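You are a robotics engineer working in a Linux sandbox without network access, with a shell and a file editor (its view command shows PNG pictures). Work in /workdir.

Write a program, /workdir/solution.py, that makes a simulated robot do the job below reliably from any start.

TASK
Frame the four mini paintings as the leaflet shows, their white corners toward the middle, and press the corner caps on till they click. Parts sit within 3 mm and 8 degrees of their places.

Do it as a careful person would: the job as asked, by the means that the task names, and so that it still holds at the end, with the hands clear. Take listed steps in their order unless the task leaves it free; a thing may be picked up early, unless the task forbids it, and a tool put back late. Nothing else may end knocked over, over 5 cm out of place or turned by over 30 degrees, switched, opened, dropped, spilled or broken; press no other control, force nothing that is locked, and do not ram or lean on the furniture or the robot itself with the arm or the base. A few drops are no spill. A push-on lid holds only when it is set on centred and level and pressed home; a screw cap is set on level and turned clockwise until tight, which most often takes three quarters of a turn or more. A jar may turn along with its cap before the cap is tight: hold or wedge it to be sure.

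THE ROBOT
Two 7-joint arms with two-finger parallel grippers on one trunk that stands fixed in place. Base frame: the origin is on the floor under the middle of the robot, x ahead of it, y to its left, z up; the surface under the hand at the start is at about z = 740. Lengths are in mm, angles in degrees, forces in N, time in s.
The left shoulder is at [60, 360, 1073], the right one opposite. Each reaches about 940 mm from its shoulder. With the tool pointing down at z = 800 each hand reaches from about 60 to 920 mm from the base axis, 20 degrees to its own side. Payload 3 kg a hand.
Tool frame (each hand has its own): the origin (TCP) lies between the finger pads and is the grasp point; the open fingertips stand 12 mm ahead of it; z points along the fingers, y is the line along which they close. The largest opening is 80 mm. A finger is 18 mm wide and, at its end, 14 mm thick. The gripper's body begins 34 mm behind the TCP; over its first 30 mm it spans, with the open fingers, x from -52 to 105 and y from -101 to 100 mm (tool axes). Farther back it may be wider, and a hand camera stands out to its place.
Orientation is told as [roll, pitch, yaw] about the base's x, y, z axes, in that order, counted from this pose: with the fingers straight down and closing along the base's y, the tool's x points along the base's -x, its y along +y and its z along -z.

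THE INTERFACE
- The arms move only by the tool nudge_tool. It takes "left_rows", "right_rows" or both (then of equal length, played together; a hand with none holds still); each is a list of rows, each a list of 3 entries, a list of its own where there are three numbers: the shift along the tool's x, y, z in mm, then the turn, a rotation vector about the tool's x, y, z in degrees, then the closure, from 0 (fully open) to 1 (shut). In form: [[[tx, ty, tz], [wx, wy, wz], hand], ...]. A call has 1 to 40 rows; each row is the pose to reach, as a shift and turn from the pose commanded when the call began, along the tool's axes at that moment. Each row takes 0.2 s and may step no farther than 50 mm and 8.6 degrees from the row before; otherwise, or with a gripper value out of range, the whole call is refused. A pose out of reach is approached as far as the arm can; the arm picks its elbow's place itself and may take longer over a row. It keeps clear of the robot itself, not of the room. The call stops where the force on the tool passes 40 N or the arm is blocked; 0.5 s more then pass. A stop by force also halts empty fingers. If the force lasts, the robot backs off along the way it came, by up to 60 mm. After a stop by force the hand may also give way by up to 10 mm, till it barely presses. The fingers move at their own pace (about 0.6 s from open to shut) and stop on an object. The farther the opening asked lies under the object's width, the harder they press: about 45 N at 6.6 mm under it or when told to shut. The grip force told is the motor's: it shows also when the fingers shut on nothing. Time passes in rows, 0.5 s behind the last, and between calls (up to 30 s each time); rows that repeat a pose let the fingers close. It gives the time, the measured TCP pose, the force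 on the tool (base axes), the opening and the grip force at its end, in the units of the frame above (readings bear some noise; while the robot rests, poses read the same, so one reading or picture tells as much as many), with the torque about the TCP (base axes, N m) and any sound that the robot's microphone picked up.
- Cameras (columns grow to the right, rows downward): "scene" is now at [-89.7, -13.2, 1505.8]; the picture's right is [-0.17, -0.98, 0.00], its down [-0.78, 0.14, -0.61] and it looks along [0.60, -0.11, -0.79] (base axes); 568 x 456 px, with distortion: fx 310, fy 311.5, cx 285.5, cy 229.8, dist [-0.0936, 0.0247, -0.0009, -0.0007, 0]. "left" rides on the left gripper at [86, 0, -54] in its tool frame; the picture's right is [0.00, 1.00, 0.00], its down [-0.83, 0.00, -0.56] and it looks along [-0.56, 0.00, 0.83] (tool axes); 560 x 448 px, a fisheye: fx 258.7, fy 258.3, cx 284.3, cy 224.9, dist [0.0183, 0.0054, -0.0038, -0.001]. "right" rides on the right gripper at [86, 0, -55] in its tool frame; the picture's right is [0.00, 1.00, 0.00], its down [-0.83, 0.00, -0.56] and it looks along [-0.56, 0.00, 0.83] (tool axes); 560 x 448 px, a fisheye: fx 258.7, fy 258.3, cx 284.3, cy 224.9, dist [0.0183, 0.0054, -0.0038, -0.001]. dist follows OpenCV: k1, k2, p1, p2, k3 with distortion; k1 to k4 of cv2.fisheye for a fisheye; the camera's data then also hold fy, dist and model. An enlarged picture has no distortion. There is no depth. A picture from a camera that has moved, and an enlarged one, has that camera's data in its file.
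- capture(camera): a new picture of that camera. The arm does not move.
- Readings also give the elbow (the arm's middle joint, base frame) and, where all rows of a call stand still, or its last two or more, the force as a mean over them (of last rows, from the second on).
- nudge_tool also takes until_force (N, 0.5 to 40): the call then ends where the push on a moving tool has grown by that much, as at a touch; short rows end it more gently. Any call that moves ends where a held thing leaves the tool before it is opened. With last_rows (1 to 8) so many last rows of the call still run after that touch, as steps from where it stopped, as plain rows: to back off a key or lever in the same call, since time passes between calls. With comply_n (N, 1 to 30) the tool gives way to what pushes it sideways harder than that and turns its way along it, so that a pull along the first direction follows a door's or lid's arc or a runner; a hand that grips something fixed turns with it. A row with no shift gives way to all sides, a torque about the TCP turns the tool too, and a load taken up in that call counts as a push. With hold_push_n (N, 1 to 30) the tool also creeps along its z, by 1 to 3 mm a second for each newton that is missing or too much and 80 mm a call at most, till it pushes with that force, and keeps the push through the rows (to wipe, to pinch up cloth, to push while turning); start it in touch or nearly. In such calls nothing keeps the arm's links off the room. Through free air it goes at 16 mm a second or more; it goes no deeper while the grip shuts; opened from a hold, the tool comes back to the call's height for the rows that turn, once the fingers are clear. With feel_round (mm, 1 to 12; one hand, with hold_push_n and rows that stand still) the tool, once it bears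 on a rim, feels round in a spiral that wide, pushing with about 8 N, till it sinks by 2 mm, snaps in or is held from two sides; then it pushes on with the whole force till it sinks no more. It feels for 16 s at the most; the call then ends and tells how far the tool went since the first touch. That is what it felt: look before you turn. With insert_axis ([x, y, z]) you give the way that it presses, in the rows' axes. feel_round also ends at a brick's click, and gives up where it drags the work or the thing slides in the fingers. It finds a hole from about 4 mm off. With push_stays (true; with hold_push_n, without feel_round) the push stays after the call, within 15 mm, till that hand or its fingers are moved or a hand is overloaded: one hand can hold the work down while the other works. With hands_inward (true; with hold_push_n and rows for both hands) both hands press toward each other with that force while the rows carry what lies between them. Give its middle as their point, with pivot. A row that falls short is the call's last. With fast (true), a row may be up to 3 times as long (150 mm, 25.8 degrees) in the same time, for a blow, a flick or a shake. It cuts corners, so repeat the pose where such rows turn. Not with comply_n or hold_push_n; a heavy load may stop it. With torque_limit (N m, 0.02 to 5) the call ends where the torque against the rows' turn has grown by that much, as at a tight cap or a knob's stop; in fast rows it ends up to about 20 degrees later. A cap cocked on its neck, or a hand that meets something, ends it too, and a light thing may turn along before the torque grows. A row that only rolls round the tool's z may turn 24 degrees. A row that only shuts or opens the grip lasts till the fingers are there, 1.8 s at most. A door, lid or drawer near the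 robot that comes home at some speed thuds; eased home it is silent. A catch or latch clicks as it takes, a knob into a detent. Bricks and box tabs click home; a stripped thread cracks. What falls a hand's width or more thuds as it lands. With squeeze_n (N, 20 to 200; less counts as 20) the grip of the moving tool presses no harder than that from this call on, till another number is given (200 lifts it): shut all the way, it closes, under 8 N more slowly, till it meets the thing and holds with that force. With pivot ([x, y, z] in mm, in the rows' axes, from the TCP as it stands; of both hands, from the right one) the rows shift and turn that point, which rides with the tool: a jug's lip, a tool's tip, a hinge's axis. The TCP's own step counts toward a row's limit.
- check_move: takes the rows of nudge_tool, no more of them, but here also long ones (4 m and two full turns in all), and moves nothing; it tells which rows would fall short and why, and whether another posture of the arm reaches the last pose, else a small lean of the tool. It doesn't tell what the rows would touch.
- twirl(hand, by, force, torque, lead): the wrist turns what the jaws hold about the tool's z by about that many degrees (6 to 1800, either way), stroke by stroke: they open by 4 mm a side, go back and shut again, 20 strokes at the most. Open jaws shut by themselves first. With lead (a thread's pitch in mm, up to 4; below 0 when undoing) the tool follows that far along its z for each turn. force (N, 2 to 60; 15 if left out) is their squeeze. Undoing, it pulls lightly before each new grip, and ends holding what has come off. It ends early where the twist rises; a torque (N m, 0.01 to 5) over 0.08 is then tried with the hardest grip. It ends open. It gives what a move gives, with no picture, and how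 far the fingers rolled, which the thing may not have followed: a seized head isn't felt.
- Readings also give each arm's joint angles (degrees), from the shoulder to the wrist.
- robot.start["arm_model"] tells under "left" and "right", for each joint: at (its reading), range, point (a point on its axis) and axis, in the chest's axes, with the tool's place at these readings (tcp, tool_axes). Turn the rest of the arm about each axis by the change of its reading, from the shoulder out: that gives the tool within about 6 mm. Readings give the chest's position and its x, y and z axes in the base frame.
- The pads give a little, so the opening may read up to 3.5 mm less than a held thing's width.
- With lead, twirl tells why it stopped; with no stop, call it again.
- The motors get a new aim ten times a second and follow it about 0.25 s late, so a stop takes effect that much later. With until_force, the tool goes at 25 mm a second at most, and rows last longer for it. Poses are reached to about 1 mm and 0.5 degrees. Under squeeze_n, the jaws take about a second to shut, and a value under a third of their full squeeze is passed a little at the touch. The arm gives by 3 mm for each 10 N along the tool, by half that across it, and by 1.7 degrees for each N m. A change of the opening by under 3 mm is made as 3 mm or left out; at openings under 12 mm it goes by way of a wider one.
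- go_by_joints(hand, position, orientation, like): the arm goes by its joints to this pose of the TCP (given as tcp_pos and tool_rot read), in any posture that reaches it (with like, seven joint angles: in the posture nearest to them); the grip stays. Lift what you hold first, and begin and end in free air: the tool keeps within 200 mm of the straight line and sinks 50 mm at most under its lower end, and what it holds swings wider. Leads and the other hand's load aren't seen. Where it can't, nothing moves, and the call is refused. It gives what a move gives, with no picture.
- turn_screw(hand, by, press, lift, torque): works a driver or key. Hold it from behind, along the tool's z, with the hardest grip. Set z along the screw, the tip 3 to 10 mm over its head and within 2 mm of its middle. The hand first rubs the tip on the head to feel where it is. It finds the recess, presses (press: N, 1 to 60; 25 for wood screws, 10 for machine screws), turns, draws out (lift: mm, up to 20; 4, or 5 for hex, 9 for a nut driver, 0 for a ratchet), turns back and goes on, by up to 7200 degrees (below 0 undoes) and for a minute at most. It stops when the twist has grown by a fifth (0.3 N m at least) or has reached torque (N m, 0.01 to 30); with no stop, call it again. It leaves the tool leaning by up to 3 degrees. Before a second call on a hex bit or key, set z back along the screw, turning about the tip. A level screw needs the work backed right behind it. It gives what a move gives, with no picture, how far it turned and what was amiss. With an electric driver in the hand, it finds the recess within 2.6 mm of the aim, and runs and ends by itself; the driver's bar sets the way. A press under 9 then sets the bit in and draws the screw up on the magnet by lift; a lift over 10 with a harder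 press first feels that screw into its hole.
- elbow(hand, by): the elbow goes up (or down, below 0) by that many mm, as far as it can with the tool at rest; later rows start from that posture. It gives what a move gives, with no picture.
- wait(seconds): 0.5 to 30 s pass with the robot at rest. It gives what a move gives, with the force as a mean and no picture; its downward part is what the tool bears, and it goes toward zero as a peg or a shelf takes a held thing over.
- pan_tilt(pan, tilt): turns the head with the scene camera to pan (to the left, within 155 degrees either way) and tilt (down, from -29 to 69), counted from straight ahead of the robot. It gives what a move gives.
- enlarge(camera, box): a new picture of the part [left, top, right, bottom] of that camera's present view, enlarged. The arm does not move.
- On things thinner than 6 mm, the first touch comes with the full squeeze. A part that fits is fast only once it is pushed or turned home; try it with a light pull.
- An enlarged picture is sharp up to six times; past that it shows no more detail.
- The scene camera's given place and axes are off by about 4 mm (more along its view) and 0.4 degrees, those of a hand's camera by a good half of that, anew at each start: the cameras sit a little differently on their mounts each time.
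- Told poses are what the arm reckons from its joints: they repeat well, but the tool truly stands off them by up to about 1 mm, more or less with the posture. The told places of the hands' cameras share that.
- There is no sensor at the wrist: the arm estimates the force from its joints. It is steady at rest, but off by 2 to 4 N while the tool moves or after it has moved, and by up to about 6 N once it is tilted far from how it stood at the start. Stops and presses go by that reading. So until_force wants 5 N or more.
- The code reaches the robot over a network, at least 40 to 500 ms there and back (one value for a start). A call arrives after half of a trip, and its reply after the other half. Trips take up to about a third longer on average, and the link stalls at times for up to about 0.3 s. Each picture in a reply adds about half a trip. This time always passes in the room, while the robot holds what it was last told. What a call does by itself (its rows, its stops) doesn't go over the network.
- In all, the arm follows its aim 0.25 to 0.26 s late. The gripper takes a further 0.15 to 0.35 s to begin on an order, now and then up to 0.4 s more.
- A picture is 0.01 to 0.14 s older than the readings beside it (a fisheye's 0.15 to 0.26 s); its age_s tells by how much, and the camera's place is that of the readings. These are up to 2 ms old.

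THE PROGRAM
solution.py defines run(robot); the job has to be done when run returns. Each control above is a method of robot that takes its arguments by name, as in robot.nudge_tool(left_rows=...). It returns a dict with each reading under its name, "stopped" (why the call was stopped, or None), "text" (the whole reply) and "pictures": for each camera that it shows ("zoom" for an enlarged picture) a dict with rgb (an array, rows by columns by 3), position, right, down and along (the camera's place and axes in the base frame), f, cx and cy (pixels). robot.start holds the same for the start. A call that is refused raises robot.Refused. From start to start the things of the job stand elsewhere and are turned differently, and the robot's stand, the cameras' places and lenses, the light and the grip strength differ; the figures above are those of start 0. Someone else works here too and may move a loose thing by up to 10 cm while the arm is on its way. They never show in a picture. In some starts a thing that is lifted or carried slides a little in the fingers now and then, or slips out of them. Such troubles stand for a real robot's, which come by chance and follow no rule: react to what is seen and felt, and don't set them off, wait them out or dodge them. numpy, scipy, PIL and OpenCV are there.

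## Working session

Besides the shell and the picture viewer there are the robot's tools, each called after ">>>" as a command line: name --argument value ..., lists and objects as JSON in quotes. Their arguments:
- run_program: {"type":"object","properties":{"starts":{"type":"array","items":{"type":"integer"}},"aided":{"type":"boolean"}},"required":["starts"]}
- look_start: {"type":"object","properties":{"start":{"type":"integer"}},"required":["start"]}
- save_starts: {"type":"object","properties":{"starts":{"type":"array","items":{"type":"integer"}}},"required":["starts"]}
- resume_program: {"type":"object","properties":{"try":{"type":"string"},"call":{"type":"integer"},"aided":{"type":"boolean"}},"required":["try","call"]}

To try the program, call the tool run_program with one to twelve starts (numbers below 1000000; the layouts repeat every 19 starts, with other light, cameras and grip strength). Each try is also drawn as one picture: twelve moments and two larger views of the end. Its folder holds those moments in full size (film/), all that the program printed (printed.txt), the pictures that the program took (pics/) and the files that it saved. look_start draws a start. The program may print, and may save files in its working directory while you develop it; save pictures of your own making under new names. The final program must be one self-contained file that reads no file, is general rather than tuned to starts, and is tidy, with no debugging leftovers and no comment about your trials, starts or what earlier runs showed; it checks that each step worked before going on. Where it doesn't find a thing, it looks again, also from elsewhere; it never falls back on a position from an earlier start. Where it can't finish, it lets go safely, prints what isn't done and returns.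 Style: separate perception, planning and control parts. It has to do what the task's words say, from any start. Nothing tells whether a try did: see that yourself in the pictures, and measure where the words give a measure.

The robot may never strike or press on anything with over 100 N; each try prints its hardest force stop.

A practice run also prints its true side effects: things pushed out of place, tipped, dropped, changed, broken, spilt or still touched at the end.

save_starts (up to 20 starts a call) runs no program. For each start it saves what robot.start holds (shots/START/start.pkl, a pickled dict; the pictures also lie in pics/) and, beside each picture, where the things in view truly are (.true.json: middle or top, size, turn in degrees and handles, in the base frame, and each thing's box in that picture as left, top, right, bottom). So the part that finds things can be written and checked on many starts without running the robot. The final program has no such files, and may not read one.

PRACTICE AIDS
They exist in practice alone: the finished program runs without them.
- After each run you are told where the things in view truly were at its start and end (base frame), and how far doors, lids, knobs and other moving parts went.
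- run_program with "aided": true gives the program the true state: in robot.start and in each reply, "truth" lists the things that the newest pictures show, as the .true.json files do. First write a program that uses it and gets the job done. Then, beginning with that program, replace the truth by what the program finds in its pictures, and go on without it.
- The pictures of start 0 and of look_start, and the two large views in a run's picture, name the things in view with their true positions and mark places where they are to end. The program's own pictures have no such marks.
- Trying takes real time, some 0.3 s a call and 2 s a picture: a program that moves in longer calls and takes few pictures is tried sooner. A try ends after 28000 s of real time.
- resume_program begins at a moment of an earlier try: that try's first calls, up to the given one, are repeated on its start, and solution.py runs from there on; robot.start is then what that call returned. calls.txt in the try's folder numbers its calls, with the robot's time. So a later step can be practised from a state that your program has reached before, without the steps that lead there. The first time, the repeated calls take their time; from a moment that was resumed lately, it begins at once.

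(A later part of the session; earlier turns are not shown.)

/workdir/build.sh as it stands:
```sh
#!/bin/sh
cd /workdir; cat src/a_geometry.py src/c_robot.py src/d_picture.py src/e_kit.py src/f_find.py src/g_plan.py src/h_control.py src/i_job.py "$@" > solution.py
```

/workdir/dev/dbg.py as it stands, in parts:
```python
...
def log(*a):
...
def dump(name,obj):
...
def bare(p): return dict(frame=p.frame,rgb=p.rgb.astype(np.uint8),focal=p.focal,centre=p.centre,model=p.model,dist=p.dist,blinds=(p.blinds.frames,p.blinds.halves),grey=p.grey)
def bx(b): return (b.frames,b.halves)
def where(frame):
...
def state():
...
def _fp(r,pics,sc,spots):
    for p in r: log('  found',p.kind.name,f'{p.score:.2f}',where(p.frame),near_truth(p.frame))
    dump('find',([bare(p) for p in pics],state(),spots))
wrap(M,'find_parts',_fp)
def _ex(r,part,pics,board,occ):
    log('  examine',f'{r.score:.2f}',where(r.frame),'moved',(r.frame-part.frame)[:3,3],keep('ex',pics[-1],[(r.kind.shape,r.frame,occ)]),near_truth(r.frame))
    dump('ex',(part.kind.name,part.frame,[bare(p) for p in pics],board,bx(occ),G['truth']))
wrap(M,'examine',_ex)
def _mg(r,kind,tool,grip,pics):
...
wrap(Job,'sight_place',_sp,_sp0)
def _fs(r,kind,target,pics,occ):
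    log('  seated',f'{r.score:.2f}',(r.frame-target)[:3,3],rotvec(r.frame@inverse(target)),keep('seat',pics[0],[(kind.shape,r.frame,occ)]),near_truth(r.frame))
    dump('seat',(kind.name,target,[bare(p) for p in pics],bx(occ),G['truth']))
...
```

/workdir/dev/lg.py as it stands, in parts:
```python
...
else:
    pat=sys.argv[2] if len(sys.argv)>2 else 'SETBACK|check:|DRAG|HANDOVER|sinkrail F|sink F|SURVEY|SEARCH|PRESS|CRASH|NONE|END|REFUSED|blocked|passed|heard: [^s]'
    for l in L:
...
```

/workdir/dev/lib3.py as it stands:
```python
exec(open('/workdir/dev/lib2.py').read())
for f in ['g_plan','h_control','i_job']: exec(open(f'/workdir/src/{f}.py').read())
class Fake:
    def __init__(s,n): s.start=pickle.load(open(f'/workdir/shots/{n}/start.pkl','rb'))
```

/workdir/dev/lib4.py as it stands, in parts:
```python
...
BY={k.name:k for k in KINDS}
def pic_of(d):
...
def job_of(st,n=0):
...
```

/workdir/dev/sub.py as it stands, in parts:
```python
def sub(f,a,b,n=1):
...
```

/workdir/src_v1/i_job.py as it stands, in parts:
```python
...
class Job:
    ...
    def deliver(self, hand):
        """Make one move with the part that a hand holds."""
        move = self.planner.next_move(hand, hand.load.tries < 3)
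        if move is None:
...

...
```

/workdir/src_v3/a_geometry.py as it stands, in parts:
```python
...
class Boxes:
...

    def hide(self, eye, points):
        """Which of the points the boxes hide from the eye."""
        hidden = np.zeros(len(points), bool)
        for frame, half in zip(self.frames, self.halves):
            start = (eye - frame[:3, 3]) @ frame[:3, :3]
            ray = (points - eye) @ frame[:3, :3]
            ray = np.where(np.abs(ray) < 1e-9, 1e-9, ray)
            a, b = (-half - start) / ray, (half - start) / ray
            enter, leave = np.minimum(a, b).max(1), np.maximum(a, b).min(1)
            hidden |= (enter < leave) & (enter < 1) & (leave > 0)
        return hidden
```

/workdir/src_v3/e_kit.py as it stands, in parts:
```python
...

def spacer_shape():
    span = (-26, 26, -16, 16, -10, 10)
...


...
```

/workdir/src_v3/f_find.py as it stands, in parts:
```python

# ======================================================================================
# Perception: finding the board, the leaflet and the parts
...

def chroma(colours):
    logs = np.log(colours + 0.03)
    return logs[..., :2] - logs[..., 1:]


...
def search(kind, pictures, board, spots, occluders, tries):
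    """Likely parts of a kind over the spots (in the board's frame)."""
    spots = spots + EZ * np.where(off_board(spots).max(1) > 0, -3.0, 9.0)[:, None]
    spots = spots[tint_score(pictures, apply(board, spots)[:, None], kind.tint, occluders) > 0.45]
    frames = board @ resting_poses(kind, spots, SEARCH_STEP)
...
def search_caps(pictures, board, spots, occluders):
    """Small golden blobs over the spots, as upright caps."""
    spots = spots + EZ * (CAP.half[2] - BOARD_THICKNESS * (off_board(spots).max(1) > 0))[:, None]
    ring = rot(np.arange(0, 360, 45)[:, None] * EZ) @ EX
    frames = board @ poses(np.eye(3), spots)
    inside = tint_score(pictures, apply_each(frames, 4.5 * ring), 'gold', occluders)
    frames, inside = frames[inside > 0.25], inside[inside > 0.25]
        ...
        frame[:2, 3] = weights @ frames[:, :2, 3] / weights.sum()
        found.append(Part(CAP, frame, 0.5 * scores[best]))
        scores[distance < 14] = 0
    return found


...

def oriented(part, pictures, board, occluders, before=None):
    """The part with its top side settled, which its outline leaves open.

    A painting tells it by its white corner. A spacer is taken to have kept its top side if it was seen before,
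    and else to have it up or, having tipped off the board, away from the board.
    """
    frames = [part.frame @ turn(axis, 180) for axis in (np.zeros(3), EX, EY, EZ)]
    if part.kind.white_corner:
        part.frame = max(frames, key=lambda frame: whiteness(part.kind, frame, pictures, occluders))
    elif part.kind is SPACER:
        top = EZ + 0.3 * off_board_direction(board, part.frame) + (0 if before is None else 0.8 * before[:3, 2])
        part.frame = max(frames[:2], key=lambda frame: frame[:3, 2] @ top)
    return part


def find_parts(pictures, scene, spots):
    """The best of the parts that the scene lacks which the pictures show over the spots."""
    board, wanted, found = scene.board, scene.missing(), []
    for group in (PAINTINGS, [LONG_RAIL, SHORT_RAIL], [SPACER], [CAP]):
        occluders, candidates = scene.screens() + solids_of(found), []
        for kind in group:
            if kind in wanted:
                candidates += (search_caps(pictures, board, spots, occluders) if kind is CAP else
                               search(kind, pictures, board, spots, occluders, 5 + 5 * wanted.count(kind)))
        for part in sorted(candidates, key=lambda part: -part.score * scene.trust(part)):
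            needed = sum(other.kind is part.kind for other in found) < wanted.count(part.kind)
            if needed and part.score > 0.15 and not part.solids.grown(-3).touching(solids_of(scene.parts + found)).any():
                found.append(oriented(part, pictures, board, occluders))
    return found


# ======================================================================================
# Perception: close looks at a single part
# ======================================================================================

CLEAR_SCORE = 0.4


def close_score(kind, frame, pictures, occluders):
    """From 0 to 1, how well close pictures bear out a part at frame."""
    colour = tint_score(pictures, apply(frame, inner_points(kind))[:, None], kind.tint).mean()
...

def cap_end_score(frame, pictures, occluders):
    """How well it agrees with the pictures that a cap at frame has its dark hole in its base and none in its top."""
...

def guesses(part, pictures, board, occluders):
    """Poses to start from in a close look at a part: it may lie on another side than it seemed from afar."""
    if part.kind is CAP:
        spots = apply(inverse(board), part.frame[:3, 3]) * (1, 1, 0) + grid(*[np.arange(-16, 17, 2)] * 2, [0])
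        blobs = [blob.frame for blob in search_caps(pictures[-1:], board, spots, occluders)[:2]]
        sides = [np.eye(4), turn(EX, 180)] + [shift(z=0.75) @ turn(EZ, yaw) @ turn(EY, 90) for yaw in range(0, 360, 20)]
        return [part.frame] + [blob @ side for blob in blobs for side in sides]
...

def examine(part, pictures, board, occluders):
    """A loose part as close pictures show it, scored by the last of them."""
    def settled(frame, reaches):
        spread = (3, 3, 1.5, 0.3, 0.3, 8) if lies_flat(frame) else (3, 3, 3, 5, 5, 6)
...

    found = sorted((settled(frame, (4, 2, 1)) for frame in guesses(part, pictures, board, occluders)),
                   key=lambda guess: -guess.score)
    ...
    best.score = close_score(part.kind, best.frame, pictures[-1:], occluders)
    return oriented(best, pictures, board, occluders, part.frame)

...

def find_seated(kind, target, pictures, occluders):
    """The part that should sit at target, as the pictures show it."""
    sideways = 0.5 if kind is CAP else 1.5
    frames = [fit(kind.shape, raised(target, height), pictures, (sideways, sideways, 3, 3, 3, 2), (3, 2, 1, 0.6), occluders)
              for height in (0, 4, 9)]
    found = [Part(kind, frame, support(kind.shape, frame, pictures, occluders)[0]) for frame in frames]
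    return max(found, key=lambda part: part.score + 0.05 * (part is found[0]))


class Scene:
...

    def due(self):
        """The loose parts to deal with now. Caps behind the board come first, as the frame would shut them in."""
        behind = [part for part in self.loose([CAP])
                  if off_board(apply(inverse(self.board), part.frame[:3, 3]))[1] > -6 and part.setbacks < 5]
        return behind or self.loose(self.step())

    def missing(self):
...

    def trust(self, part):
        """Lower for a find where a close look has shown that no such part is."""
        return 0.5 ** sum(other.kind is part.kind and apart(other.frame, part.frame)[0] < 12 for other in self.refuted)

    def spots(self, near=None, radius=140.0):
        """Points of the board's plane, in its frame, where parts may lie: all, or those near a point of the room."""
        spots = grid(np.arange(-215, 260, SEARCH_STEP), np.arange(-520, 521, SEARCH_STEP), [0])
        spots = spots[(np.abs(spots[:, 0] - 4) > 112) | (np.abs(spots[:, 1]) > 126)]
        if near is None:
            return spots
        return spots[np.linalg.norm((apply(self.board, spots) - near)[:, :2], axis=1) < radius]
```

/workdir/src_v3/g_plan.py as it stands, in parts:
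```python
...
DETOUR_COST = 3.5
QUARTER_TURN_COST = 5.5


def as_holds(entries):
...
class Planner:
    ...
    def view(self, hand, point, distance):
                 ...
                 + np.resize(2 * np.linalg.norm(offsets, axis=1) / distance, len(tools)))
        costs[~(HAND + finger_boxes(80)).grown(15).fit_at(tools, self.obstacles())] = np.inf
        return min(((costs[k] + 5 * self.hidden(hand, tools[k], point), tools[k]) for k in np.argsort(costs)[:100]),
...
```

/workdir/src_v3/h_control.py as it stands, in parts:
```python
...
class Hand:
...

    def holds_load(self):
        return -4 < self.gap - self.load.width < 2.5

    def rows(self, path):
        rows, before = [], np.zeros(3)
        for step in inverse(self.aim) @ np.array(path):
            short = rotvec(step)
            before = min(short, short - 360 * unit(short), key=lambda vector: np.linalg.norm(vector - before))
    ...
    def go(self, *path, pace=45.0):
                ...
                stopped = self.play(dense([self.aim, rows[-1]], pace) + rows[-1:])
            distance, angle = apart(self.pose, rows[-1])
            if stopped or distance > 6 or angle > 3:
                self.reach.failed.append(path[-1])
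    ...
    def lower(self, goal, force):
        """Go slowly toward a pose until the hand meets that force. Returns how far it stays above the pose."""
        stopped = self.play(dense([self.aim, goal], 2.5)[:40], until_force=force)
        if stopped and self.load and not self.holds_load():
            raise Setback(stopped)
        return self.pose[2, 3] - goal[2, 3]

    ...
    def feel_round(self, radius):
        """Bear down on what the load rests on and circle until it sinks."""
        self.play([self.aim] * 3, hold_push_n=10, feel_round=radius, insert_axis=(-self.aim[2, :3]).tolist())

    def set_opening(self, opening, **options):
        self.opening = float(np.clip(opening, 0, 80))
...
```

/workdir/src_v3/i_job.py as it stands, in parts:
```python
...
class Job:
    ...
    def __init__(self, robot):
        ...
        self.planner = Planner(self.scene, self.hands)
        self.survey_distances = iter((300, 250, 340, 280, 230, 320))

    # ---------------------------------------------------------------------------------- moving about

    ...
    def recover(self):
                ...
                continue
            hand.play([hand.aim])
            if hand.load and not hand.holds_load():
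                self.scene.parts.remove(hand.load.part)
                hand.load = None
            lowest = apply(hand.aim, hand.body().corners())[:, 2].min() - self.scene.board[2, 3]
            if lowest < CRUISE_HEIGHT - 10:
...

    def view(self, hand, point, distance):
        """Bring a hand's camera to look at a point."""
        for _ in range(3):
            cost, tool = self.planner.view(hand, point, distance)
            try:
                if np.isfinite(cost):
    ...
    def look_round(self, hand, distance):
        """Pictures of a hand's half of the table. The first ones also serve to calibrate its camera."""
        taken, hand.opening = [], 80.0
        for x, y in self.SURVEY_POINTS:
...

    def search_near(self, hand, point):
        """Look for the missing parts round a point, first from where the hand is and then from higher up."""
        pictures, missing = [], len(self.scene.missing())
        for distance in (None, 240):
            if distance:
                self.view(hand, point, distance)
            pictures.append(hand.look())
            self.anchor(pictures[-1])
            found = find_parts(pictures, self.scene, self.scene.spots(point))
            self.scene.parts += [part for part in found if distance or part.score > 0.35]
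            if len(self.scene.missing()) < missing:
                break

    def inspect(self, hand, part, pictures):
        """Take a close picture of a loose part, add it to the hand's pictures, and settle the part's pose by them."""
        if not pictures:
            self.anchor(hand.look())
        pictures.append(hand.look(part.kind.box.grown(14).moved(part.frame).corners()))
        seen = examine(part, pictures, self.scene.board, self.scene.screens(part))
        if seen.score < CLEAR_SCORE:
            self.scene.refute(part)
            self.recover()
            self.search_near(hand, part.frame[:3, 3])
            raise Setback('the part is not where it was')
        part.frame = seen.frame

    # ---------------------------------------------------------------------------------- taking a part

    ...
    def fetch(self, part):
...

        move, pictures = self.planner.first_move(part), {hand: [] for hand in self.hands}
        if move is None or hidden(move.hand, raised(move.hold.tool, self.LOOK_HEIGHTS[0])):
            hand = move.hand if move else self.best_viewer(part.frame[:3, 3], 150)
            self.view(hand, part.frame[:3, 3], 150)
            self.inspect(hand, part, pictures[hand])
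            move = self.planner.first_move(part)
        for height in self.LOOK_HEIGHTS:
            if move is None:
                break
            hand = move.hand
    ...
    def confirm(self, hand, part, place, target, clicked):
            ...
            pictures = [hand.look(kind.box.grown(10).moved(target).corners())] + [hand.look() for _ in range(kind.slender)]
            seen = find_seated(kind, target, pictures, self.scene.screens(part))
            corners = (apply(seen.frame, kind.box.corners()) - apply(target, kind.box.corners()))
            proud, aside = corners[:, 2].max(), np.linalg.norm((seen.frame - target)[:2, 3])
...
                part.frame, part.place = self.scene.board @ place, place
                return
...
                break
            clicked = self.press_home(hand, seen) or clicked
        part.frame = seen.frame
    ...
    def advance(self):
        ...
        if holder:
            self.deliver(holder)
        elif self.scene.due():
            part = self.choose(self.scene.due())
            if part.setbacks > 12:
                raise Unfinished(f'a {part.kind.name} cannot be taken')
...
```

```bash
cd /workdir && python3 - <<'E'
exec(open('dev/sub.py').read())
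# geometry
sub('A', '''    def hide(self, eye, points):
        """Which of the points the boxes hide from the eye."""
        hidden = np.zeros(len(points), bool)
        for frame, half in zip(self.frames, self.halves):
            start = (eye - frame[:3, 3]) @ frame[:3, :3]
            ray = (points - eye) @ frame[:3, :3]
            ray = np.where(np.abs(ray) < 1e-9, 1e-9, ray)
            a, b = (-half - start) / ray, (half - start) / ray
            enter, leave = np.minimum(a, b).max(1), np.maximum(a, b).min(1)
            hidden |= (enter < leave) & (enter < 1) & (leave > 0)
        return hidden
''', '''    def free_share(self, starts, ends):
        """What share of each line from a start to an end lies before the first box on it."""
        shares = np.ones(len(ends))
        for frame, half in zip(self.frames, self.halves):
            start = (starts - frame[:3, 3]) @ frame[:3, :3]
            ray = (ends - starts) @ frame[:3, :3]
            ray = np.where(np.abs(ray) < 1e-9, 1e-9, ray)
            a, b = (-half - start) / ray, (half - start) / ray
            enter, leave = np.minimum(a, b).max(1), np.maximum(a, b).min(1)
            shares = np.where((enter < leave) & (leave > 0), np.minimum(shares, enter), shares)
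        return shares

    def hide(self, eye, points):
        """Which of the points the boxes hide from the eye."""
        return self.free_share(eye, points) < 1
''')
sub('K', '''def spacer_shape():''', '''def fittings_boxes():
    """What is of wood or brass on the bare board: the jig, the hanger and the pins."""
    return Boxes.spanning(*[(*sorted((s * 93, s * 103)), -123, 123, 0, 8) for s in (-1, 1)],
                          *[(-103, 103, *sorted((s * 113, s * 123)), 0, 8) for s in (-1, 1)],
                          (93, 119, -16, 16, 0, PANEL_TOP),
                          *[(x - 3.5, x + 3.5, y - 3.5, y + 3.5, PANEL_TOP, top) for x, y, top in PINS])


def spacer_shape():''')
# find
sub('F', '''    """Likely parts of a kind over the spots (in the board's frame)."""
    spots = spots + EZ * np.where(off_board(spots).max(1) > 0, -3.0, 9.0)[:, None]
''', '''    """Likely parts of a kind over the spots (in the board's frame) that rest on the board or the table."""
    spots = spots + EZ * np.where(spots[:, 2:] < -1, 15.0, 9.0)
''')
sub('F', '''    spots = spots + EZ * (CAP.half[2] - BOARD_THICKNESS * (off_board(spots).max(1) > 0))[:, None]
    ring = rot(np.arange(0, 360, 45)[:, None] * EZ) @ EX
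    frames = board @ poses(np.eye(3), spots)
''', '''    ring = rot(np.arange(0, 360, 45)[:, None] * EZ) @ EX
    frames = board @ poses(np.eye(3), spots + EZ * CAP.half[2])
''')
sub('F', '''        found.append(Part(CAP, frame, 0.5 * scores[best]))
        scores[distance < 14] = 0
    return found
''', '''        found.append(Part(CAP, frame, 0.7 * scores[best]))
        scores[distance < 14] = 0
    return found


class Trace:
    """Where a picture shows a kind's tint that no known thing explains (1), and where it shows another (-1).

    It is a chart of the board's plane round some spots. Its points are given in the board's frame.
    """

    def __init__(self, kind, picture, board, known, spots):
        self.eye = apply(inverse(board), picture.eye)
        self.low, high = spots[:, :2].min(0) - 90, spots[:, :2].max(0) + 90
        self.cell = (high - self.low).max() / 260
        xs, ys = (np.arange(self.low[k], high[k], self.cell) for k in (0, 1))
        cells = grid(xs, ys, [0])
        points = apply(board, cells)
        values = picture.shows(points) * (2 * likeness(picture.colours(points), kind.tint) - 1)
        covered = solids_of(known).hide(picture.eye, points)
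        values[covered] = np.maximum(values[covered], -0.4)
        if kind.tint in WARM_TINTS:
            warm = solids_of([part for part in known if part.kind.tint in WARM_TINTS]).grown(1.5)
            rows = np.nonzero(values > 0)[0]
            values[rows] *= ~(warm + fittings_boxes().moved(board)).hide(picture.eye, points[rows])
            values[rows] *= off_board(cells[rows]).max(1) < -2
        self.values = np.pad(cv2.GaussianBlur(values.reshape(len(xs), -1), (0, 0), 3 / self.cell), 1)

    def at(self, points):
        """The trace along the rays through points."""
        rays = points - self.eye
        charted = self.eye[:2] + rays[..., :2] * self.eye[2] / np.maximum(-rays[..., 2:], 1)
        cells = np.clip(np.rint((charted - self.low) / self.cell).astype(int) + 1, 0, np.array(self.values.shape) - 1)
        return self.values[cells[..., 0], cells[..., 1]]


def skin(kind):
    """Points spread over a part's faces, and their normals, each as long as the area that it stands for."""
    counts = np.clip(np.rint(kind.half / 6), 2, 12)
    points, normals = [], []
    for axis, side in itertools.product(range(3), (-1, 1)):
        face = grid(*[[side] if k == axis else (2 * np.arange(counts[k]) + 1) / counts[k] - 1 for k in range(3)])
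        points.append(face * kind.half)
        normals += [side * np.eye(3)[axis] * np.prod(kind.size) / kind.size[axis] / len(face)] * len(face)
    return np.vstack(points), np.array(normals)


def covering_poses(kind, traces, spots):
    """Poses over the spots, at any tilt, in which a part covers the traces well, the best first. A random search."""
    points, normals = skin(kind)
    random = np.random.default_rng(0)

    def cover(frames):
        placed = apply_each(frames, points)
        ways = [unit(np.einsum('ni,nij->nj', trace.eye - frames[:, :3, 3], frames[:, :3, :3])) for trace in traces]
        total = sum(np.sum(trace.at(placed) * np.maximum(way @ normals.T, 0), axis=1) for trace, way in zip(traces, ways))
        floor = np.where(off_board(placed).max(-1) > 0, -BOARD_THICKNESS, 0.0)
        return np.where(np.all(placed[..., 2] > floor - 2, axis=1), total, -np.inf)

    middles = (spots[:, None] + np.outer(np.arange(6, 40, 5), EZ)).reshape(-1, 3)
    seen = sum(trace.at(middles) for trace in traces)
    middles = random.choice(middles[seen >= seen.max() - 0.4 * abs(seen.max())], 6000)
    angles = random.normal(size=(len(middles), 3)) * (90, 12 if kind.slender else 30, 180)
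    frames = poses(Rotation.from_euler('xyz', angles, degrees=True).as_matrix(), middles)
    scores, levers = cover(frames), np.sqrt(kind.half @ kind.half - kind.half ** 2)
    for count, pace in ((1500, 8), (1000, 6), (600, 4), (300, 3), (200, 2), (100, 1.2)):
        best = np.argsort(-scores)[:count]
        frames, scores = frames[best], scores[best]
        for _ in range(18):
            steps = pace * random.normal(size=(count, 6)) * (random.random((count, 6)) < 0.5)
            tried = frames @ poses(rot(np.degrees(steps[:, 3:] / levers)), steps[:, :3])
            rated = cover(tried)
            frames[rated > scores], scores = tried[rated > scores], np.maximum(scores, rated)
    return frames[np.argsort(-scores)[:np.sum(scores > np.abs(normals).sum() / 60)]]


def search_fallen(kind, pictures, board, known, spots, occluders):
    """Likely parts of a kind over the spots, also where they have fallen on other things."""
    if kind is CAP:
        return search_caps(pictures, board, spots, occluders + fittings_boxes().moved(board))
    frames = board @ covering_poses(kind, [Trace(kind, picture, board, known, spots) for picture in pictures], spots)
    spreads = frames[:, :3, :3] * kind.half @ frames[:, :3, :3].transpose(0, 2, 1)
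    extents = np.hstack([frames[:, :3, 3], spreads.reshape(-1, 9)])
    found = []
    while len(frames) and len(found) < 12:
        views = nearest_views(pictures, frames[0, :3, 3])
        for roll in range(0, 360, 90 if kind.slender else 360) if views else ():
            frame = fit(kind.shape, frames[0] @ turn(EX, roll), views, (5, 5, 5, 12, 12, 12), (6, 4, 2.5, 1.5, 1), occluders)
            found.append(judge(kind, frame, views, occluders))
        others = np.linalg.norm(extents - extents[0], axis=1) > 5
        frames, extents = frames[others], extents[others]
    return found
''')
sub('F', '''

def chroma(colours):''', '''WARM_TINTS = ('gold', 'pale wood', 'dark wood')


def chroma(colours):''')
s=open('src/f_find.py').read()
a=s.index('def oriented('); b=s.index('# ======',a)
s=s[:a]+'''def oriented(part, pictures, board, occluders, before=None):
    """The part with its top side settled, which its outline leaves open. In doubt it is as it was seen before.

    A painting tells it by its white corner. A spacer is taken to have its top up or, having tipped off the board,
    away from the board.
    """
    def likelihood(frame):
        kept = before is not None and apart(frame, before)[1] < 90
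        if part.kind.white_corner:
            return whiteness(part.kind, frame, pictures, occluders) + 0.25 * kept
        return frame[:3, 2] @ (EZ + 0.3 * off_board_direction(board, frame)) + 1.6 * kept

    if part.kind.white_corner or part.kind is SPACER:
        part.frame = max((part.frame @ turn(axis, 180) for axis in (np.zeros(3), EX, EY, EZ)), key=likelihood)
    return part


def with_best(found, candidates, scene):
    """The parts found, and the best of the candidates as far as the scene lacks them and has room for them."""
    found = list(found)
    for part in sorted(candidates, key=scene.belief, reverse=True):
        needed = sum(other.kind is part.kind for other in found) < scene.missing().count(part.kind)
        if needed and part.score > 0.2 and not part.solids.grown(-3).touching(solids_of(scene.parts + found)).any():
            found.append(part)
    return found


def find_parts(pictures, scene, spots):
    """The parts that the scene lacks which the pictures show over the spots.

    Those that are not plainly seen lying about the panel are also looked for on top of things.
    """
    board, wanted, found = scene.board, scene.missing(), []
    plain = spots[(spots[:, 2] < 1) & ((np.abs(spots[:, 0] - 4) > 112) | (np.abs(spots[:, 1]) > 126))]
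    for group in (PAINTINGS, [LONG_RAIL, SHORT_RAIL], [SPACER], [CAP]):
        occluders, candidates = scene.screens() + solids_of(found), []
        for kind in group:
            if kind in wanted and len(plain):
                candidates += (search_caps(pictures, board, plain, occluders) if kind is CAP else
                               search(kind, pictures, board, plain, occluders, 5 + 5 * wanted.count(kind)))
        found = with_best(found, candidates, scene)
    sure = [part for part in found if scene.belief(part) > (0.3 if part.kind is CAP else 0.5)]
    occluders, candidates = scene.screens() + solids_of(sure), [part for part in found if part not in sure]
    for kind in KINDS:
        if sum(part.kind is kind for part in sure) < wanted.count(kind):
            candidates += [Part(kind, part.frame, 0.85 * part.score)
                           for part in search_fallen(kind, pictures, board, scene.parts + sure, spots, occluders)]
    found = with_best(sure, candidates, scene)
    return [oriented(part, pictures, board, scene.screens() + solids_of([other for other in found if other is not part]))
            for part in found]


'''+s[b:]
a=s.index('CLEAR_SCORE = 0.4'); b=s.index('def cap_end_score')
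s=s[:a]+'''def clear_score(kind):
    """The score from which a close look counts as showing a part."""
    return 0.33 if kind is CAP else 0.55


def close_score(kind, frame, pictures, occluders):
    """From 0 to 1, how well close pictures bear out a part at frame. Glare may take away most of its colour."""
    edges = support(kind.shape, frame, pictures, occluders)[0]
    if kind is CAP:
        colour = tint_score(pictures, apply(frame, inner_points(kind))[:, None], kind.tint).mean()
        return edges * min(1.0, 0.3 + 1.5 * colour) * cap_end_score(frame, pictures, occluders)
    colour = tint_score(pictures, apply(frame, 0.85 * skin(kind)[0])[:, None], kind.tint).mean()
    return edges * min(1.0, 0.55 + 4 * colour) * min(1.0, 0.3 + 1.6 * weakest_side(kind, frame, pictures, occluders))


def weakest_side(kind, frame, pictures, occluders):
    """How well the pictures bear out the edges at the worst of a part's ends and sides; 0.6 for one out of view."""
    matches = [Match(kind.shape, frame, picture, occluders, 1.0) for picture in pictures]
    points, tangents, agreement = map(np.concatenate, zip(*[(m.local, m.tangents, m.agreement(frame)) for m in matches]))
    sides = [(side * points[:, axis] > 0.75 * kind.half[axis]) & (np.abs(tangents[:, axis]) < 0.7)
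             for axis in (0, 1) for side in (-1, 1)]
    return min((agreement[side].sum() + 1.2) / (side.sum() + 2) for side in sides)


'''+s[b:]
open('src/f_find.py','w').write(s)
sub('F', '''        spots = apply(inverse(board), part.frame[:3, 3]) * (1, 1, 0) + grid(*[np.arange(-16, 17, 2)] * 2, [0])
        blobs = [blob.frame for blob in search_caps(pictures[-1:], board, spots, occluders)[:2]]
''', '''        spots = scene.floor_under(apply(inverse(scene.board), part.frame[:3, 3]) + grid(*[np.arange(-16, 17, 2)] * 2, [0]), part)
        blobs = [blob.frame for blob in search_caps(pictures[-1:], scene.board, spots, scene.screens(part))[:2]]
''')
sub('F', 'def guesses(part, pictures, board, occluders):', 'def guesses(part, pictures, scene):')
sub('F', '''def examine(part, pictures, board, occluders):
    """A loose part as close pictures show it, scored by the last of them."""
''', '''def examine(part, pictures, scene):
    """A loose part as close pictures show it, scored by the last of them."""
    occluders = scene.screens(part)

''')
sub('F', 'guesses(part, pictures, board, occluders)),', 'guesses(part, pictures, scene)),')
sub('F', 'return oriented(best, pictures, board, occluders, part.frame)', 'return oriented(best, pictures, scene.board, occluders, part.frame)')
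sub('F', '''    def trust(self, part):
        """Lower for a find where a close look has shown that no such part is."""
        return 0.5 ** sum(other.kind is part.kind and apart(other.frame, part.frame)[0] < 12 for other in self.refuted)

    def spots(self, near=None, radius=140.0):
        """Points of the board's plane, in its frame, where parts may lie: all, or those near a point of the room."""
        spots = grid(np.arange(-215, 260, SEARCH_STEP), np.arange(-520, 521, SEARCH_STEP), [0])
        spots = spots[(np.abs(spots[:, 0] - 4) > 112) | (np.abs(spots[:, 1]) > 126)]
        if near is None:
            return spots
        return spots[np.linalg.norm((apply(self.board, spots) - near)[:, :2], axis=1) < radius]
''', '''    def belief(self, part):
        """The score of a find, but lower for a weak one where a close look has shown no such part."""
        refuted = sum(other.kind is part.kind and apart(other.frame, part.frame)[0] < 12 for other in self.refuted)
        return part.score * (1.0 if part.score > 0.55 else 0.5 ** refuted)

    def floor_under(self, spots, without=None):
        """The spots (in the board's frame), each set on the table or on whatever else is highest there."""
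        solids = board_boxes() + self.lying(without).moved(inverse(self.board))
        low, drop = spots * (1, 1, 0) - BOARD_THICKNESS * EZ, 150 * EZ
        return low + np.outer(1 - solids.free_share(low + drop, low), drop)

    def spots(self, near=None, radius=140.0):
        """Points in the board's frame on which parts may lie: all, or those near a point of the room."""
        spots = grid(np.arange(-215, 260, SEARCH_STEP), np.arange(-520, 521, SEARCH_STEP), [0])
        if near is not None:
            spots = spots[np.linalg.norm((apply(self.board, spots) - near)[:, :2], axis=1) < radius]
        return self.floor_under(spots)
''')
sub('F', '''    def due(self):
        """The loose parts to deal with now. Caps behind the board come first, as the frame would shut them in."""
        behind = [part for part in self.loose([CAP])
                  if off_board(apply(inverse(self.board), part.frame[:3, 3]))[1] > -6 and part.setbacks < 5]
        return behind or self.loose(self.step())
''', '''    def in_the_way(self, part):
        """Whether a part lies on the panel or on another part, or is a cap that the frame would shut in behind it."""
        if part.kind is CAP and off_board(apply(inverse(self.board), part.frame[:3, 3]))[1] > -6:
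            return True
        lower = [other for other in self.parts if other.frame[2, 3] < part.frame[2, 3] - 4]
        panel = Boxes.spanning((-98, 98, -118, 118, 0, PANEL_TOP)).moved(self.board)
        return part.solids.moved(shift(z=-3)).touching(panel + solids_of(lower)).any()

    def due(self):
        """The loose parts to deal with now: first those in the way, then those of the present step."""
        return [part for part in self.loose(KINDS) if part.setbacks < 5 and self.in_the_way(part)] or self.loose(self.step())

    def place_under(self, part):
        """A free place of the present step that a loose part already sits on or over, with its pose there; or None."""
        for place in self.free_places(part.kind) if part.kind in self.step() else ():
            for target in self.board @ place @ np.array(part.kind.symmetries):
                offsets = apply(part.frame, part.kind.box.corners()) - apply(target, part.kind.box.corners())
                if np.abs(offsets[:, :2]).max() < 3.5 and offsets[:, 2].max() < part.kind.lead - 2:
                    return place, target
        return None
''')
sub('F', '''    found = [Part(kind, frame, support(kind.shape, frame, pictures, occluders)[0]) for frame in frames]
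    return max(found, key=lambda part: part.score + 0.05 * (part is found[0]))
''', '''    found = [Part(kind, frame, support(kind.shape, frame, pictures, occluders)[0]) for frame in frames]
    return oriented(max(found, key=lambda part: part.score + 0.05 * (part is found[0])), pictures, scene.board, occluders, target)
''')
sub('F', '''def find_seated(kind, target, pictures, occluders):
    """The part that should sit at target, as the pictures show it."""
''', '''def find_seated(part, target, pictures, scene):
    """A part that should sit at target, as the pictures show it."""
    kind, occluders = part.kind, scene.screens(part)
''')
sub('F', 'key=lambda part: part.score + 0.05 * (part is found[0])), pictures', 'key=lambda seen: seen.score + 0.05 * (seen is found[0])), pictures')
# plan
sub('P', '''    def view(self, hand, point, distance):
        """The cost and the tool pose of a view of a point from above and from that distance."""
''', '''    def view(self, hand, point, distance, earlier=()):
        """The cost and the tool pose of a view of a point from above, from that distance and unlike earlier pictures."""
''')
sub('P', '''        costs[~(HAND + finger_boxes(80)).grown(15)''', '''        for picture in earlier:
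            costs += 3 * np.maximum(1 - angle_between((tools @ hand.mount)[:, :3, 3] - point, picture.eye - point) / 40, 0)
        costs[~(HAND + finger_boxes(80)).grown(15)''')
# control
sub('H', '''    def holds_load(self):
        return -4 < self.gap - self.load.width < 2.5
''', '''    def holds_load(self):
        return -4 < self.gap - self.load.width < 2.5

    def check_load(self):
        if self.load and not self.holds_load():
            raise Setback('the part has slipped')
''')
sub('H', '''            distance, angle = apart(self.pose, rows[-1])
            if stopped or distance > 6''', '''            self.check_load()
            distance, angle = apart(self.pose, rows[-1])
            if stopped or distance > 6''')
sub('H', '''        stopped = self.play(dense([self.aim, goal], 2.5)[:40], until_force=force)
        if stopped and self.load and not self.holds_load():
            raise Setback(stopped)
''', '''        self.play(dense([self.aim, goal], 2.5)[:40], until_force=force)
        self.check_load()
''')
sub('H', '''        self.play([self.aim] * 3, hold_push_n=10, feel_round=radius, insert_axis=(-self.aim[2, :3]).tolist())
''', '''        self.play([self.aim] * 3, hold_push_n=10, feel_round=radius, insert_axis=(-self.aim[2, :3]).tolist())
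        self.check_load()
''')
# job
sub('J', '''        self.survey_distances = iter((300, 250, 340, 280, 230, 320))
''', '''        self.survey_distances = iter((300, 250, 340, 280, 230, 320))
        self.falls = []
''')
sub('J', '''            hand.play([hand.aim])
            if hand.load and not hand.holds_load():
                self.scene.parts.remove(hand.load.part)
                hand.load = None
''', '''            hand.play([hand.aim] * 5)
            if hand.load and hand.gap < 4:
                self.falls.append((hand, np.array([*hand.load.part.frame[:2, 3], self.scene.board[2, 3] + 20])))
                self.scene.parts.remove(hand.load.part)
                hand.load = None
            elif hand.load and not hand.holds_load():
                hand.load.width, hand.load.tries = hand.gap, MOST_TRIES
''')
sub('P', 'QUARTER_TURN_COST = 5.5\n', 'QUARTER_TURN_COST = 5.5\nMOST_TRIES = 3\n')
sub('P', 'hand.load.tries < 3', 'hand.load.tries < MOST_TRIES')
sub('J', '''    def view(self, hand, point, distance):
        """Bring a hand's camera to look at a point."""
        for _ in range(3):
            cost, tool = self.planner.view(hand, point, distance)
''', '''    def view(self, hand, point, distance, earlier=()):
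        """Bring a hand's camera to look at a point, from another side than in the earlier pictures."""
        hand.opening = 80.0
        for _ in range(3):
            cost, tool = self.planner.view(hand, point, distance, earlier)
''')
sub('J', "taken, hand.opening = [], 80.0", "taken = []")
s=open('src/i_job.py').read()
a=s.index('    def search_near('); b=s.index('    # ------',a)
s=s[:a]+'''    def search_near(self, hand, point):
        """Look for the missing parts round a point, first from where the hand is and then from several sides."""
        scene, pictures, missing = self.scene, [], len(self.scene.missing())
        for distance, least in ((None, 0.55), (240, 0.5), (200, 0.4), (200, 0.0)):
            if distance:
                self.view(hand, point, distance, pictures[1:])
            pictures.append(hand.look())
            self.anchor(pictures[-1])
            scene.parts += [part for part in find_parts(pictures, scene, scene.spots(point)) if scene.belief(part) > least]
            if len(scene.missing()) < missing:
                break

    def inspect(self, hand, part, pictures):
        """Take a close picture of a loose part, add it to the hand's pictures, and settle the part's pose by them."""
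        if not pictures:
            self.anchor(hand.look())
        pictures.append(hand.look(part.kind.box.grown(14).moved(part.frame).corners()))
        seen = examine(part, pictures, self.scene)
        if seen.score < clear_score(part.kind):
            hand.reach.failed.append(hand.pose)
            self.scene.refute(part)
            self.recover()
            self.search_near(hand, part.frame[:3, 3])
            raise Setback('the part is not where it was')
        part.frame = seen.frame

'''+s[b:]
open('src/i_job.py','w').write(s)
sub('J', '''        move, pictures = self.planner.first_move(part), {hand: [] for hand in self.hands}
        if move is None or hidden(move.hand, raised(move.hold.tool, self.LOOK_HEIGHTS[0])):
            hand = move.hand if move else self.best_viewer(part.frame[:3, 3], 150)
            self.view(hand, part.frame[:3, 3], 150)
            self.inspect(hand, part, pictures[hand])
            move = self.planner.first_move(part)
''', '''        move, pictures = self.planner.first_move(part), {hand: [] for hand in self.hands}
        if move is None or self.scene.place_under(part) or hidden(move.hand, raised(move.hold.tool, self.LOOK_HEIGHTS[0])):
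            hand = move.hand if move else self.best_viewer(part.frame[:3, 3], 150)
            self.view(hand, part.frame[:3, 3], 150)
            self.inspect(hand, part, pictures[hand])
            if self.scene.place_under(part) and part.setbacks < 3:
                return self.confirm(hand, part, *self.scene.place_under(part), False)
            move = self.planner.first_move(part)
''')
sub('J', 'seen = find_seated(kind, target, pictures, self.scene.screens(part))', 'seen = find_seated(part, target, pictures, self.scene)')
sub('J', '''            if seen.score > 0.3 and aside < 3.5 and proud < 2.8 and (kind is not CAP or clicked or proud < 1.5):
                part.frame, part.place = self.scene.board @ place, place
                return
            if pressed or seen.score < 0.3 or aside > 3.5:
                break
''', '''            there = seen.score > 0.3 and aside < 3.5 and apart(seen.frame, target)[1] < 30
            if there and proud < (1.5 if kind is CAP and not clicked else 2.8):
                part.frame, part.place = self.scene.board @ place, place
                return
            if pressed or not there:
                break
''')
sub('J', '''            self.deliver(holder)
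        elif self.scene.due():''', '''            self.deliver(holder)
        elif self.falls:
            self.search_near(*self.falls.pop())
        elif self.scene.due():''')
E
sed -n '/def in_the_way/,/def missing/p' src/f_find.py | head -5; grep -n "trust\|CLEAR_SCORE" src/*.py
```

```text
    def in_the_way(self, part):
        """Whether a part lies on the panel or on another part, or is a cap that the frame would shut in behind it."""
        if part.kind is CAP and off_board(apply(inverse(self.board), part.frame[:3, 3]))[1] > -6:
            return True
        lower = [other for other in self.parts if other.frame[2, 3] < part.frame[2, 3] - 4]
src/d_picture.py:246:        trust = np.concatenate([match.strength * match.weights for match in matches]) / noise ** 2
src/d_picture.py:251:            weight = 0.25 * trust / (1 + (residual / np.maximum(softness * reach, noise)) ** 2) ** 2
```

```bash
cd /workdir && python3 - <<'E'
exec(open('dev/sub.py').read())
sub('F', '''    board, wanted, found = scene.board, scene.missing(), []
''', '''    board, wanted, found = scene.board, scene.missing() if len(spots) else [], []
''')
s=open('dev/dbg.py').read()
s=s.replace('''def _ex(r,part,pics,board,occ):
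''','''def _ex(r,part,pics,sc):
    board,occ=sc.board,sc.screens(part)
''').replace("board,bx(occ),G['truth']))\nwrap(M,'examine'","board,bx(occ),G['truth'])); dump('exs',(sc.parts.index(part),state()))\nwrap(M,'examine'")
s=s.replace('''def _fs(r,kind,target,pics,occ):
''','''def _fs(r,part,target,pics,sc):
    kind,occ=part.kind,sc.screens(part)
''')
s=s.replace("dump('find',([bare(p) for p in pics],state(),spots))","dump('find',([bare(p) for p in pics],state(),spots)); dump('truth',G['truth'])")
open('dev/dbg.py','w').write(s)
E
cat > dev/drop.py <<'E'

_play2=Hand.play
DROP=dict(rng=None,p=0.3,armed=None)
_grip=Hand.grip
def grip(self,load):
    r=_grip(self,load)
    if DROP['rng'] is None: DROP['rng']=np.random.default_rng(int(abs(self.lens['f'])*1000+abs(self.robot.start['left_tcp_pos'][0])*10))
    DROP['armed']=DROP['rng'].random() if r and DROP['rng'].random()<DROP['p'] else None
    return r
Hand.grip=grip
def play2(self,path,**kw):
    if self.load and DROP['armed'] is not None and not kw and len(path)>=7 and apart(self.aim,path[-1])[0]>80:
        way=np.array([p[:2,3] for p in path]); far=np.linalg.norm(way-self.aim[:2,3],axis=1)
        k=int(np.argmax(far>=(0.25+0.7*DROP['armed'])*far.max())); DROP['armed']=None; k=max(k-2,0)
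        path=path[:k+3]; rows=self.rows(path)
        for row in rows[self.side+'_rows'][k:]: row[2]=1-min(80,self.load.width+12)/80
        self.read(self.robot.nudge_tool(**rows)); self.aim=self.pose
        log('DROPPED',self.load.part.kind.name,where(self.load.part.frame))
        _play2(self,[self.aim]); return 'S11 the held thing left the tool'
    return _play2(self,path,**kw)
Hand.play=play2
E
sed -i 's/SETBACK|/SETBACK|DROPPED|/' dev/lg.py; cat dev/lg.py
cat > dev/t_reg.py <<'E'
exec(open('/workdir/dev/lib4.py').read())
np.set_printoptions(precision=1,suppress=True,linewidth=200)
import re
for f in sys.argv[1:]:
    pics,st,spots=pickle.load(open(f,'rb')); pics=[pic_of(p) for p in pics]; sc=job_of(st).scene; t0=time.time()
    near=None if len(spots)>10000 else apply(sc.board,spots.mean(0))
    found=find_parts(pics,sc,sc.spots(near))
    print(f[5:],len(pics),len(found),'of',len(sc.missing()),f'{time.time()-t0:.0f}s',' '.join(f"{p.kind.name[:4]} {p.score:.2f}"+(f"{apply(inverse(sc.board),p.frame[:3,3])}t{tilt(p.frame):.0f}" if len(found)<5 or p.score<0.45 or tilt(p.frame)>3 else '') for p in found),flush=True)
E
export OMP_NUM_THREADS=1
(python3 dev/t_reg.py $(for r in runs/009_start*; do ls $r/p*_find.pkl | head -1; done) runs/014_start52/p0{185,192,195,263,279,282,291,300}_find.pkl > /tmp/o1) & python3 dev/t_reg.py $(for r in runs/014_start*; do ls $r/p*_find.pkl | head -1; done) runs/014_start46/p0{154,157,293,399}_find.pkl runs/014_start53/p0417_find.pkl > /tmp/o2; wait; cat /tmp/o1 /tmp/o2
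```

```text
import sys,re,glob
run=sys.argv[1]; f=glob.glob(f'/workdir/runs/{run}*/log.txt')[0]
L=open(f).read().split('\n')
def short(l):
    l=re.sub(r"stopped in row (\d+) \((left|right) hand\): ",r"S\1 ",l)
    l=re.sub(r"; the commanded pose is now the measured one","",l)
    m=re.search(r" \[['\"].*$",l)
    if m and ' n ' in l and 'SETBACK' not in l:
        ex=m.group(0); l=l[:m.start()]
        h=re.findall(r"heard: [^'\"]*",ex); l+=' '+' '.join(h)
    l=re.sub(r"\{'until_force': (\d+)\}",r"uf\1",l); l=re.sub(r" +"," ",l); l=l.replace('[ ','[').replace(' ]',']')
    l=re.sub(r"d\d{4}_\w+\.jpg","",l)
    return l[:int(W)]
W=230
if len(sys.argv)>2 and sys.argv[2].isdigit():
    a,b=int(sys.argv[2]),int(sys.argv[3])
    for l in L:
        m=re.match(r"\s*[\d.]+ #(\d+)",l)
        if m and a<=int(m.group(1))<=b: print(short(l))
else:
    pat=sys.argv[2] if len(sys.argv)>2 else 'SETBACK|DROPPED|check:|DRAG|HANDOVER|sinkrail F|sink F|SURVEY|SEARCH|PRESS|CRASH|NONE|END|REFUSED|blocked|passed|heard: [^s]'
    for l in L:
        s=short(l)
        if re.search(pat,s): print(s[:170])
009_start10/p0036_find.pkl 8 16 of 16 79s blue 0.68 teal 0.62 pink 0.61 gold 0.58 long 0.61[ -0.4 385.9  -8.6]t90 shor 0.57 long 0.53 spac 0.74 spac 0.74 spac 0.64[-203.4  263.    -1.9]t90 spac 0.63[ -91.  -372.8    4.9]t30 cap 0.70 cap 0.69 cap 0.68 cap 0.55 shor 0.44[  73.  -371.5   10.3]t16
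009_start14/p0036_find.pkl 8 16 of 16 76s pink 0.70 blue 0.69 teal 0.68[ -98.6 -378.2    2.5]t23 gold 0.66 shor 0.70 shor 0.59[  60.3 -370.4   10.2]t18 long 0.51 spac 0.74 spac 0.72 spac 0.72 spac 0.72 cap 0.67 cap 0.66 cap 0.64 cap 0.63 long 0.50
009_start3/p0036_find.pkl 8 16 of 16 76s gold 0.69 blue 0.67 teal 0.65 pink 0.60 shor 0.57 shor 0.56 long 0.53 spac 0.68 spac 0.66 spac 0.62[-183.8  208.7    7.1]t36 spac 0.60 cap 0.70 cap 0.69 cap 0.63 cap 0.60 long 0.44[-94.1 380.5  -5.3]t0
009_start8/p0036_find.pkl 8 16 of 16 79s gold 0.73 pink 0.71 blue 0.66 teal 0.63 shor 0.67[ -32.3 -376.4   -9. ]t90 shor 0.61 long 0.59 spac 0.79 spac 0.72 spac 0.71 spac 0.71 cap 0.68 cap 0.65 cap 0.65 cap 0.52 long 0.48[ 59.3 376.6  10.5]t11
014_start52/p0185_find.pkl 1 1 of 1 0s gold 0.56[-59.1 187.    7.8]t0
014_start52/p0192_find.pkl 1 0 of 1 1s 
014_start52/p0195_find.pkl 2 0 of 1 1s 
014_start52/p0263_find.pkl 8 10 of 10 42s gold 0.59 shor 0.63 long 0.57 shor 0.55[  59.8 -370.7    9.9]t19 cap 0.70 cap 0.70 cap 0.65 cap 0.44[-194.    -9.2  -11.3]t0 pink 0.59[ 94.9 111.5  28.2]t37 long 0.44[-15.  270.2  12.6]t0
014_start52/p0279_find.pkl 1 2 of 2 3s pink 0.59[ 95.5 113.1  27. ]t37 gold 0.40[-47.8 168.   23. ]t156
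014_start52/p0282_find.pkl 2 1 of 2 5s pink 0.52[ 95.7 111.6  28.2]t37
014_start52/p0291_find.pkl 1 2 of 2 3s pink 0.58[ 94.9 109.7  26.5]t41 gold 0.38[-40.6 185.6  27.4]t101
014_start52/p0300_find.pkl 1 2 of 2 3s pink 0.54[ 94.4 112.8  27.3]t36 gold 0.20[-18.3 167.3  43.1]t105
014_start46/p0036_find.pkl 8 16 of 16 76s blue 0.72 teal 0.69 pink 0.69 gold 0.69 shor 0.77[ -32.5 -376.8   -8.9]t90 long 0.67[ 59.3 376.5   9.3]t11 shor 0.60 long 0.59 spac 0.82 spac 0.74 spac 0.71 spac 0.64 cap 0.70 cap 0.67 cap 0.66 cap 0.57
014_start51/p0036_find.pkl 8 16 of 16 81s blue 0.70 pink 0.68 gold 0.66 teal 0.64 shor 0.65[ -11.9 -388.8   -8.5]t90 shor 0.55 long 0.54 spac 0.86 spac 0.83 spac 0.71 spac 0.65 cap 0.66 cap 0.65 cap 0.65 cap 0.56 long 0.46
014_start52/p0036_find.pkl 8 16 of 16 84s pink 0.72 gold 0.70 blue 0.64 teal 0.52[ -99.  -378.1    2.1]t24 shor 0.63 spac 0.74 spac 0.69 spac 0.68 spac 0.63 cap 0.70 cap 0.67 cap 0.66 cap 0.63 long 0.50 shor 0.48[  59.6 -370.4   11. ]t18 long 0.45[-14.8 270.1  12.9]t0
014_start53/p0036_find.pkl 8 16 of 16 77s gold 0.78 teal 0.71 blue 0.67 pink 0.62 shor 0.67 shor 0.64 long 0.63[ 26.7 367.2  11.5]t18 long 0.57 spac 0.78 spac 0.77 spac 0.71 spac 0.62[-201.   252.2   -1.7]t90 cap 0.70 cap 0.69 cap 0.65 cap 0.63
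014_start46/p0154_find.pkl 1 0 of 1 1s 
014_start46/p0157_find.pkl 2 0 of 1 1s 
014_start46/p0293_find.pkl 8 9 of 9 37s gold 0.67 shor 0.66[ -32.4 -376.7   -8.8]t90 shor 0.66 long 0.51 cap 0.70 cap 0.68 cap 0.66 cap 0.66 long 0.49[ 59.5 376.7   9.6]t12
014_start46/p0399_find.pkl 1 1 of 1 1s gold 0.68[ 14.  189.9   7.7]t0
014_start53/p0417_find.pkl 1 1 of 1 0s cap 0.70[-120.9   40.1    6.7]t0
```

```bash
cd /workdir && cat > dev/t_ex.py <<'E'
exec(open('/workdir/dev/lib4.py').read())
import collections
np.set_printoptions(precision=2,suppress=True,linewidth=200)
R=collections.defaultdict(list)
for f in sorted(sum((glob.glob(f'/workdir/runs/{r}*/p*_ex.pkl') for r in sys.argv[2:]),[]))[int(sys.argv[1])::2]:
    name,fr,pics,board,occ,truth=pickle.load(open(f,'rb')); k=BY[name]; pics=[pic_of(p) for p in pics]
    sc=Scene(board); sc.screens=lambda p,occ=occ:Boxes(*occ)
    r=examine(Part(k,fr),pics,sc)
    T=[t for t in truth if NAMES.get(t['name']) is k]
    t=min(T,key=lambda t:np.linalg.norm(r.frame[:3,3]-t['centre'])) if T else None
    good=t is not None and np.linalg.norm(r.frame[:3,3]-t['centre'])<4.5
    if good and k.white_corner and (abs((heading(r.frame)-t['yaw']+180)%360-180)>10 or abs(tilt(r.frame)-t['tilt'])>10): print('ORIENT',f,r.score)
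    if good!=(r.score>clear_score(k)): print(f[14:],name,good,round(r.score,2))
    R[name.split()[-1],bool(good)].append(r.score)
for k in sorted(R): print(k,len(R[k]),np.percentile(R[k],[0,5,50,95,100]))
E
export OMP_NUM_THREADS=1; python3 dev/t_ex.py 0 009 014 > /tmp/o1 & python3 dev/t_ex.py 1 009 014 > /tmp/o2; wait; cat /tmp/o1 /tmp/o2; ./build.sh dev/dbg.py dev/drop.py
```

```text
('cap', False) 1 [0.01 0.01 0.01 0.01 0.01]
('cap', True) 44 [0.34 0.68 0.84 0.88 0.89]
('painting', False) 23 [0.02 0.03 0.09 0.18 0.31]
('painting', True) 35 [0.6  0.69 0.82 0.85 0.87]
('rail', False) 2 [0.03 0.03 0.06 0.09 0.09]
('rail', True) 40 [0.65 0.71 0.83 0.88 0.89]
('spacer', True) 38 [0.63 0.76 0.85 0.92 0.94]
014_start52/p0179_ex.pkl gold painting True 0.35
014_start52/p0190_ex.pkl gold painting True 0.52
('cap', False) 1 [0.01 0.01 0.01 0.01 0.01]
('cap', True) 44 [0.41 0.61 0.81 0.87 0.89]
('painting', False) 24 [0.02 0.03 0.09 0.22 0.41]
('painting', True) 34 [0.35 0.55 0.77 0.85 0.86]
('rail', False) 1 [0.08 0.08 0.08 0.08 0.08]
('rail', True) 41 [0.7  0.75 0.85 0.89 0.9 ]
('spacer', True) 38 [0.6  0.68 0.82 0.89 0.9 ]
```

```bash
cd /workdir && python3 - <<'E'
exec(open('dev/sub.py').read())
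sub('F','''    """From 0 to 1, how well close pictures bear out a part at frame. Glare may take away most of its colour."""''','''    """From 0 to 1, how well close pictures bear out a part at frame. Flat faces may glare, so only their edges count."""''')
sub('F','''    colour = tint_score(pictures, apply(frame, 0.85 * skin(kind)[0])[:, None], kind.tint).mean()
    return edges * min(1.0, 0.55 + 4 * colour) * min(''','''    return edges * min(''')
E
export OMP_NUM_THREADS=1; python3 dev/t_ex.py 0 014_start46 014_start52 > /tmp/o1 & python3 dev/t_ex.py 1 014_start46 014_start52 > /tmp/o2; wait; cat /tmp/o1 /tmp/o2; ./build.sh dev/dbg.py dev/drop.py
```

```text
014_start52/p0179_ex.pkl gold painting True 0.35
('cap', True) 8 [0.61 0.62 0.79 0.85 0.86]
('painting', False) 23 [0.02 0.03 0.09 0.2  0.31]
('painting', True) 10 [0.35 0.51 0.8  0.86 0.86]
('rail', True) 5 [0.78 0.79 0.82 0.83 0.83]
('spacer', True) 8 [0.74 0.74 0.81 0.87 0.88]
('cap', True) 7 [0.77 0.78 0.84 0.89 0.89]
('painting', False) 24 [0.03 0.04 0.11 0.23 0.41]
('painting', True) 9 [0.77 0.77 0.82 0.85 0.85]
('rail', True) 5 [0.76 0.77 0.82 0.88 0.88]
('spacer', True) 8 [0.8  0.8  0.86 0.89 0.89]
```

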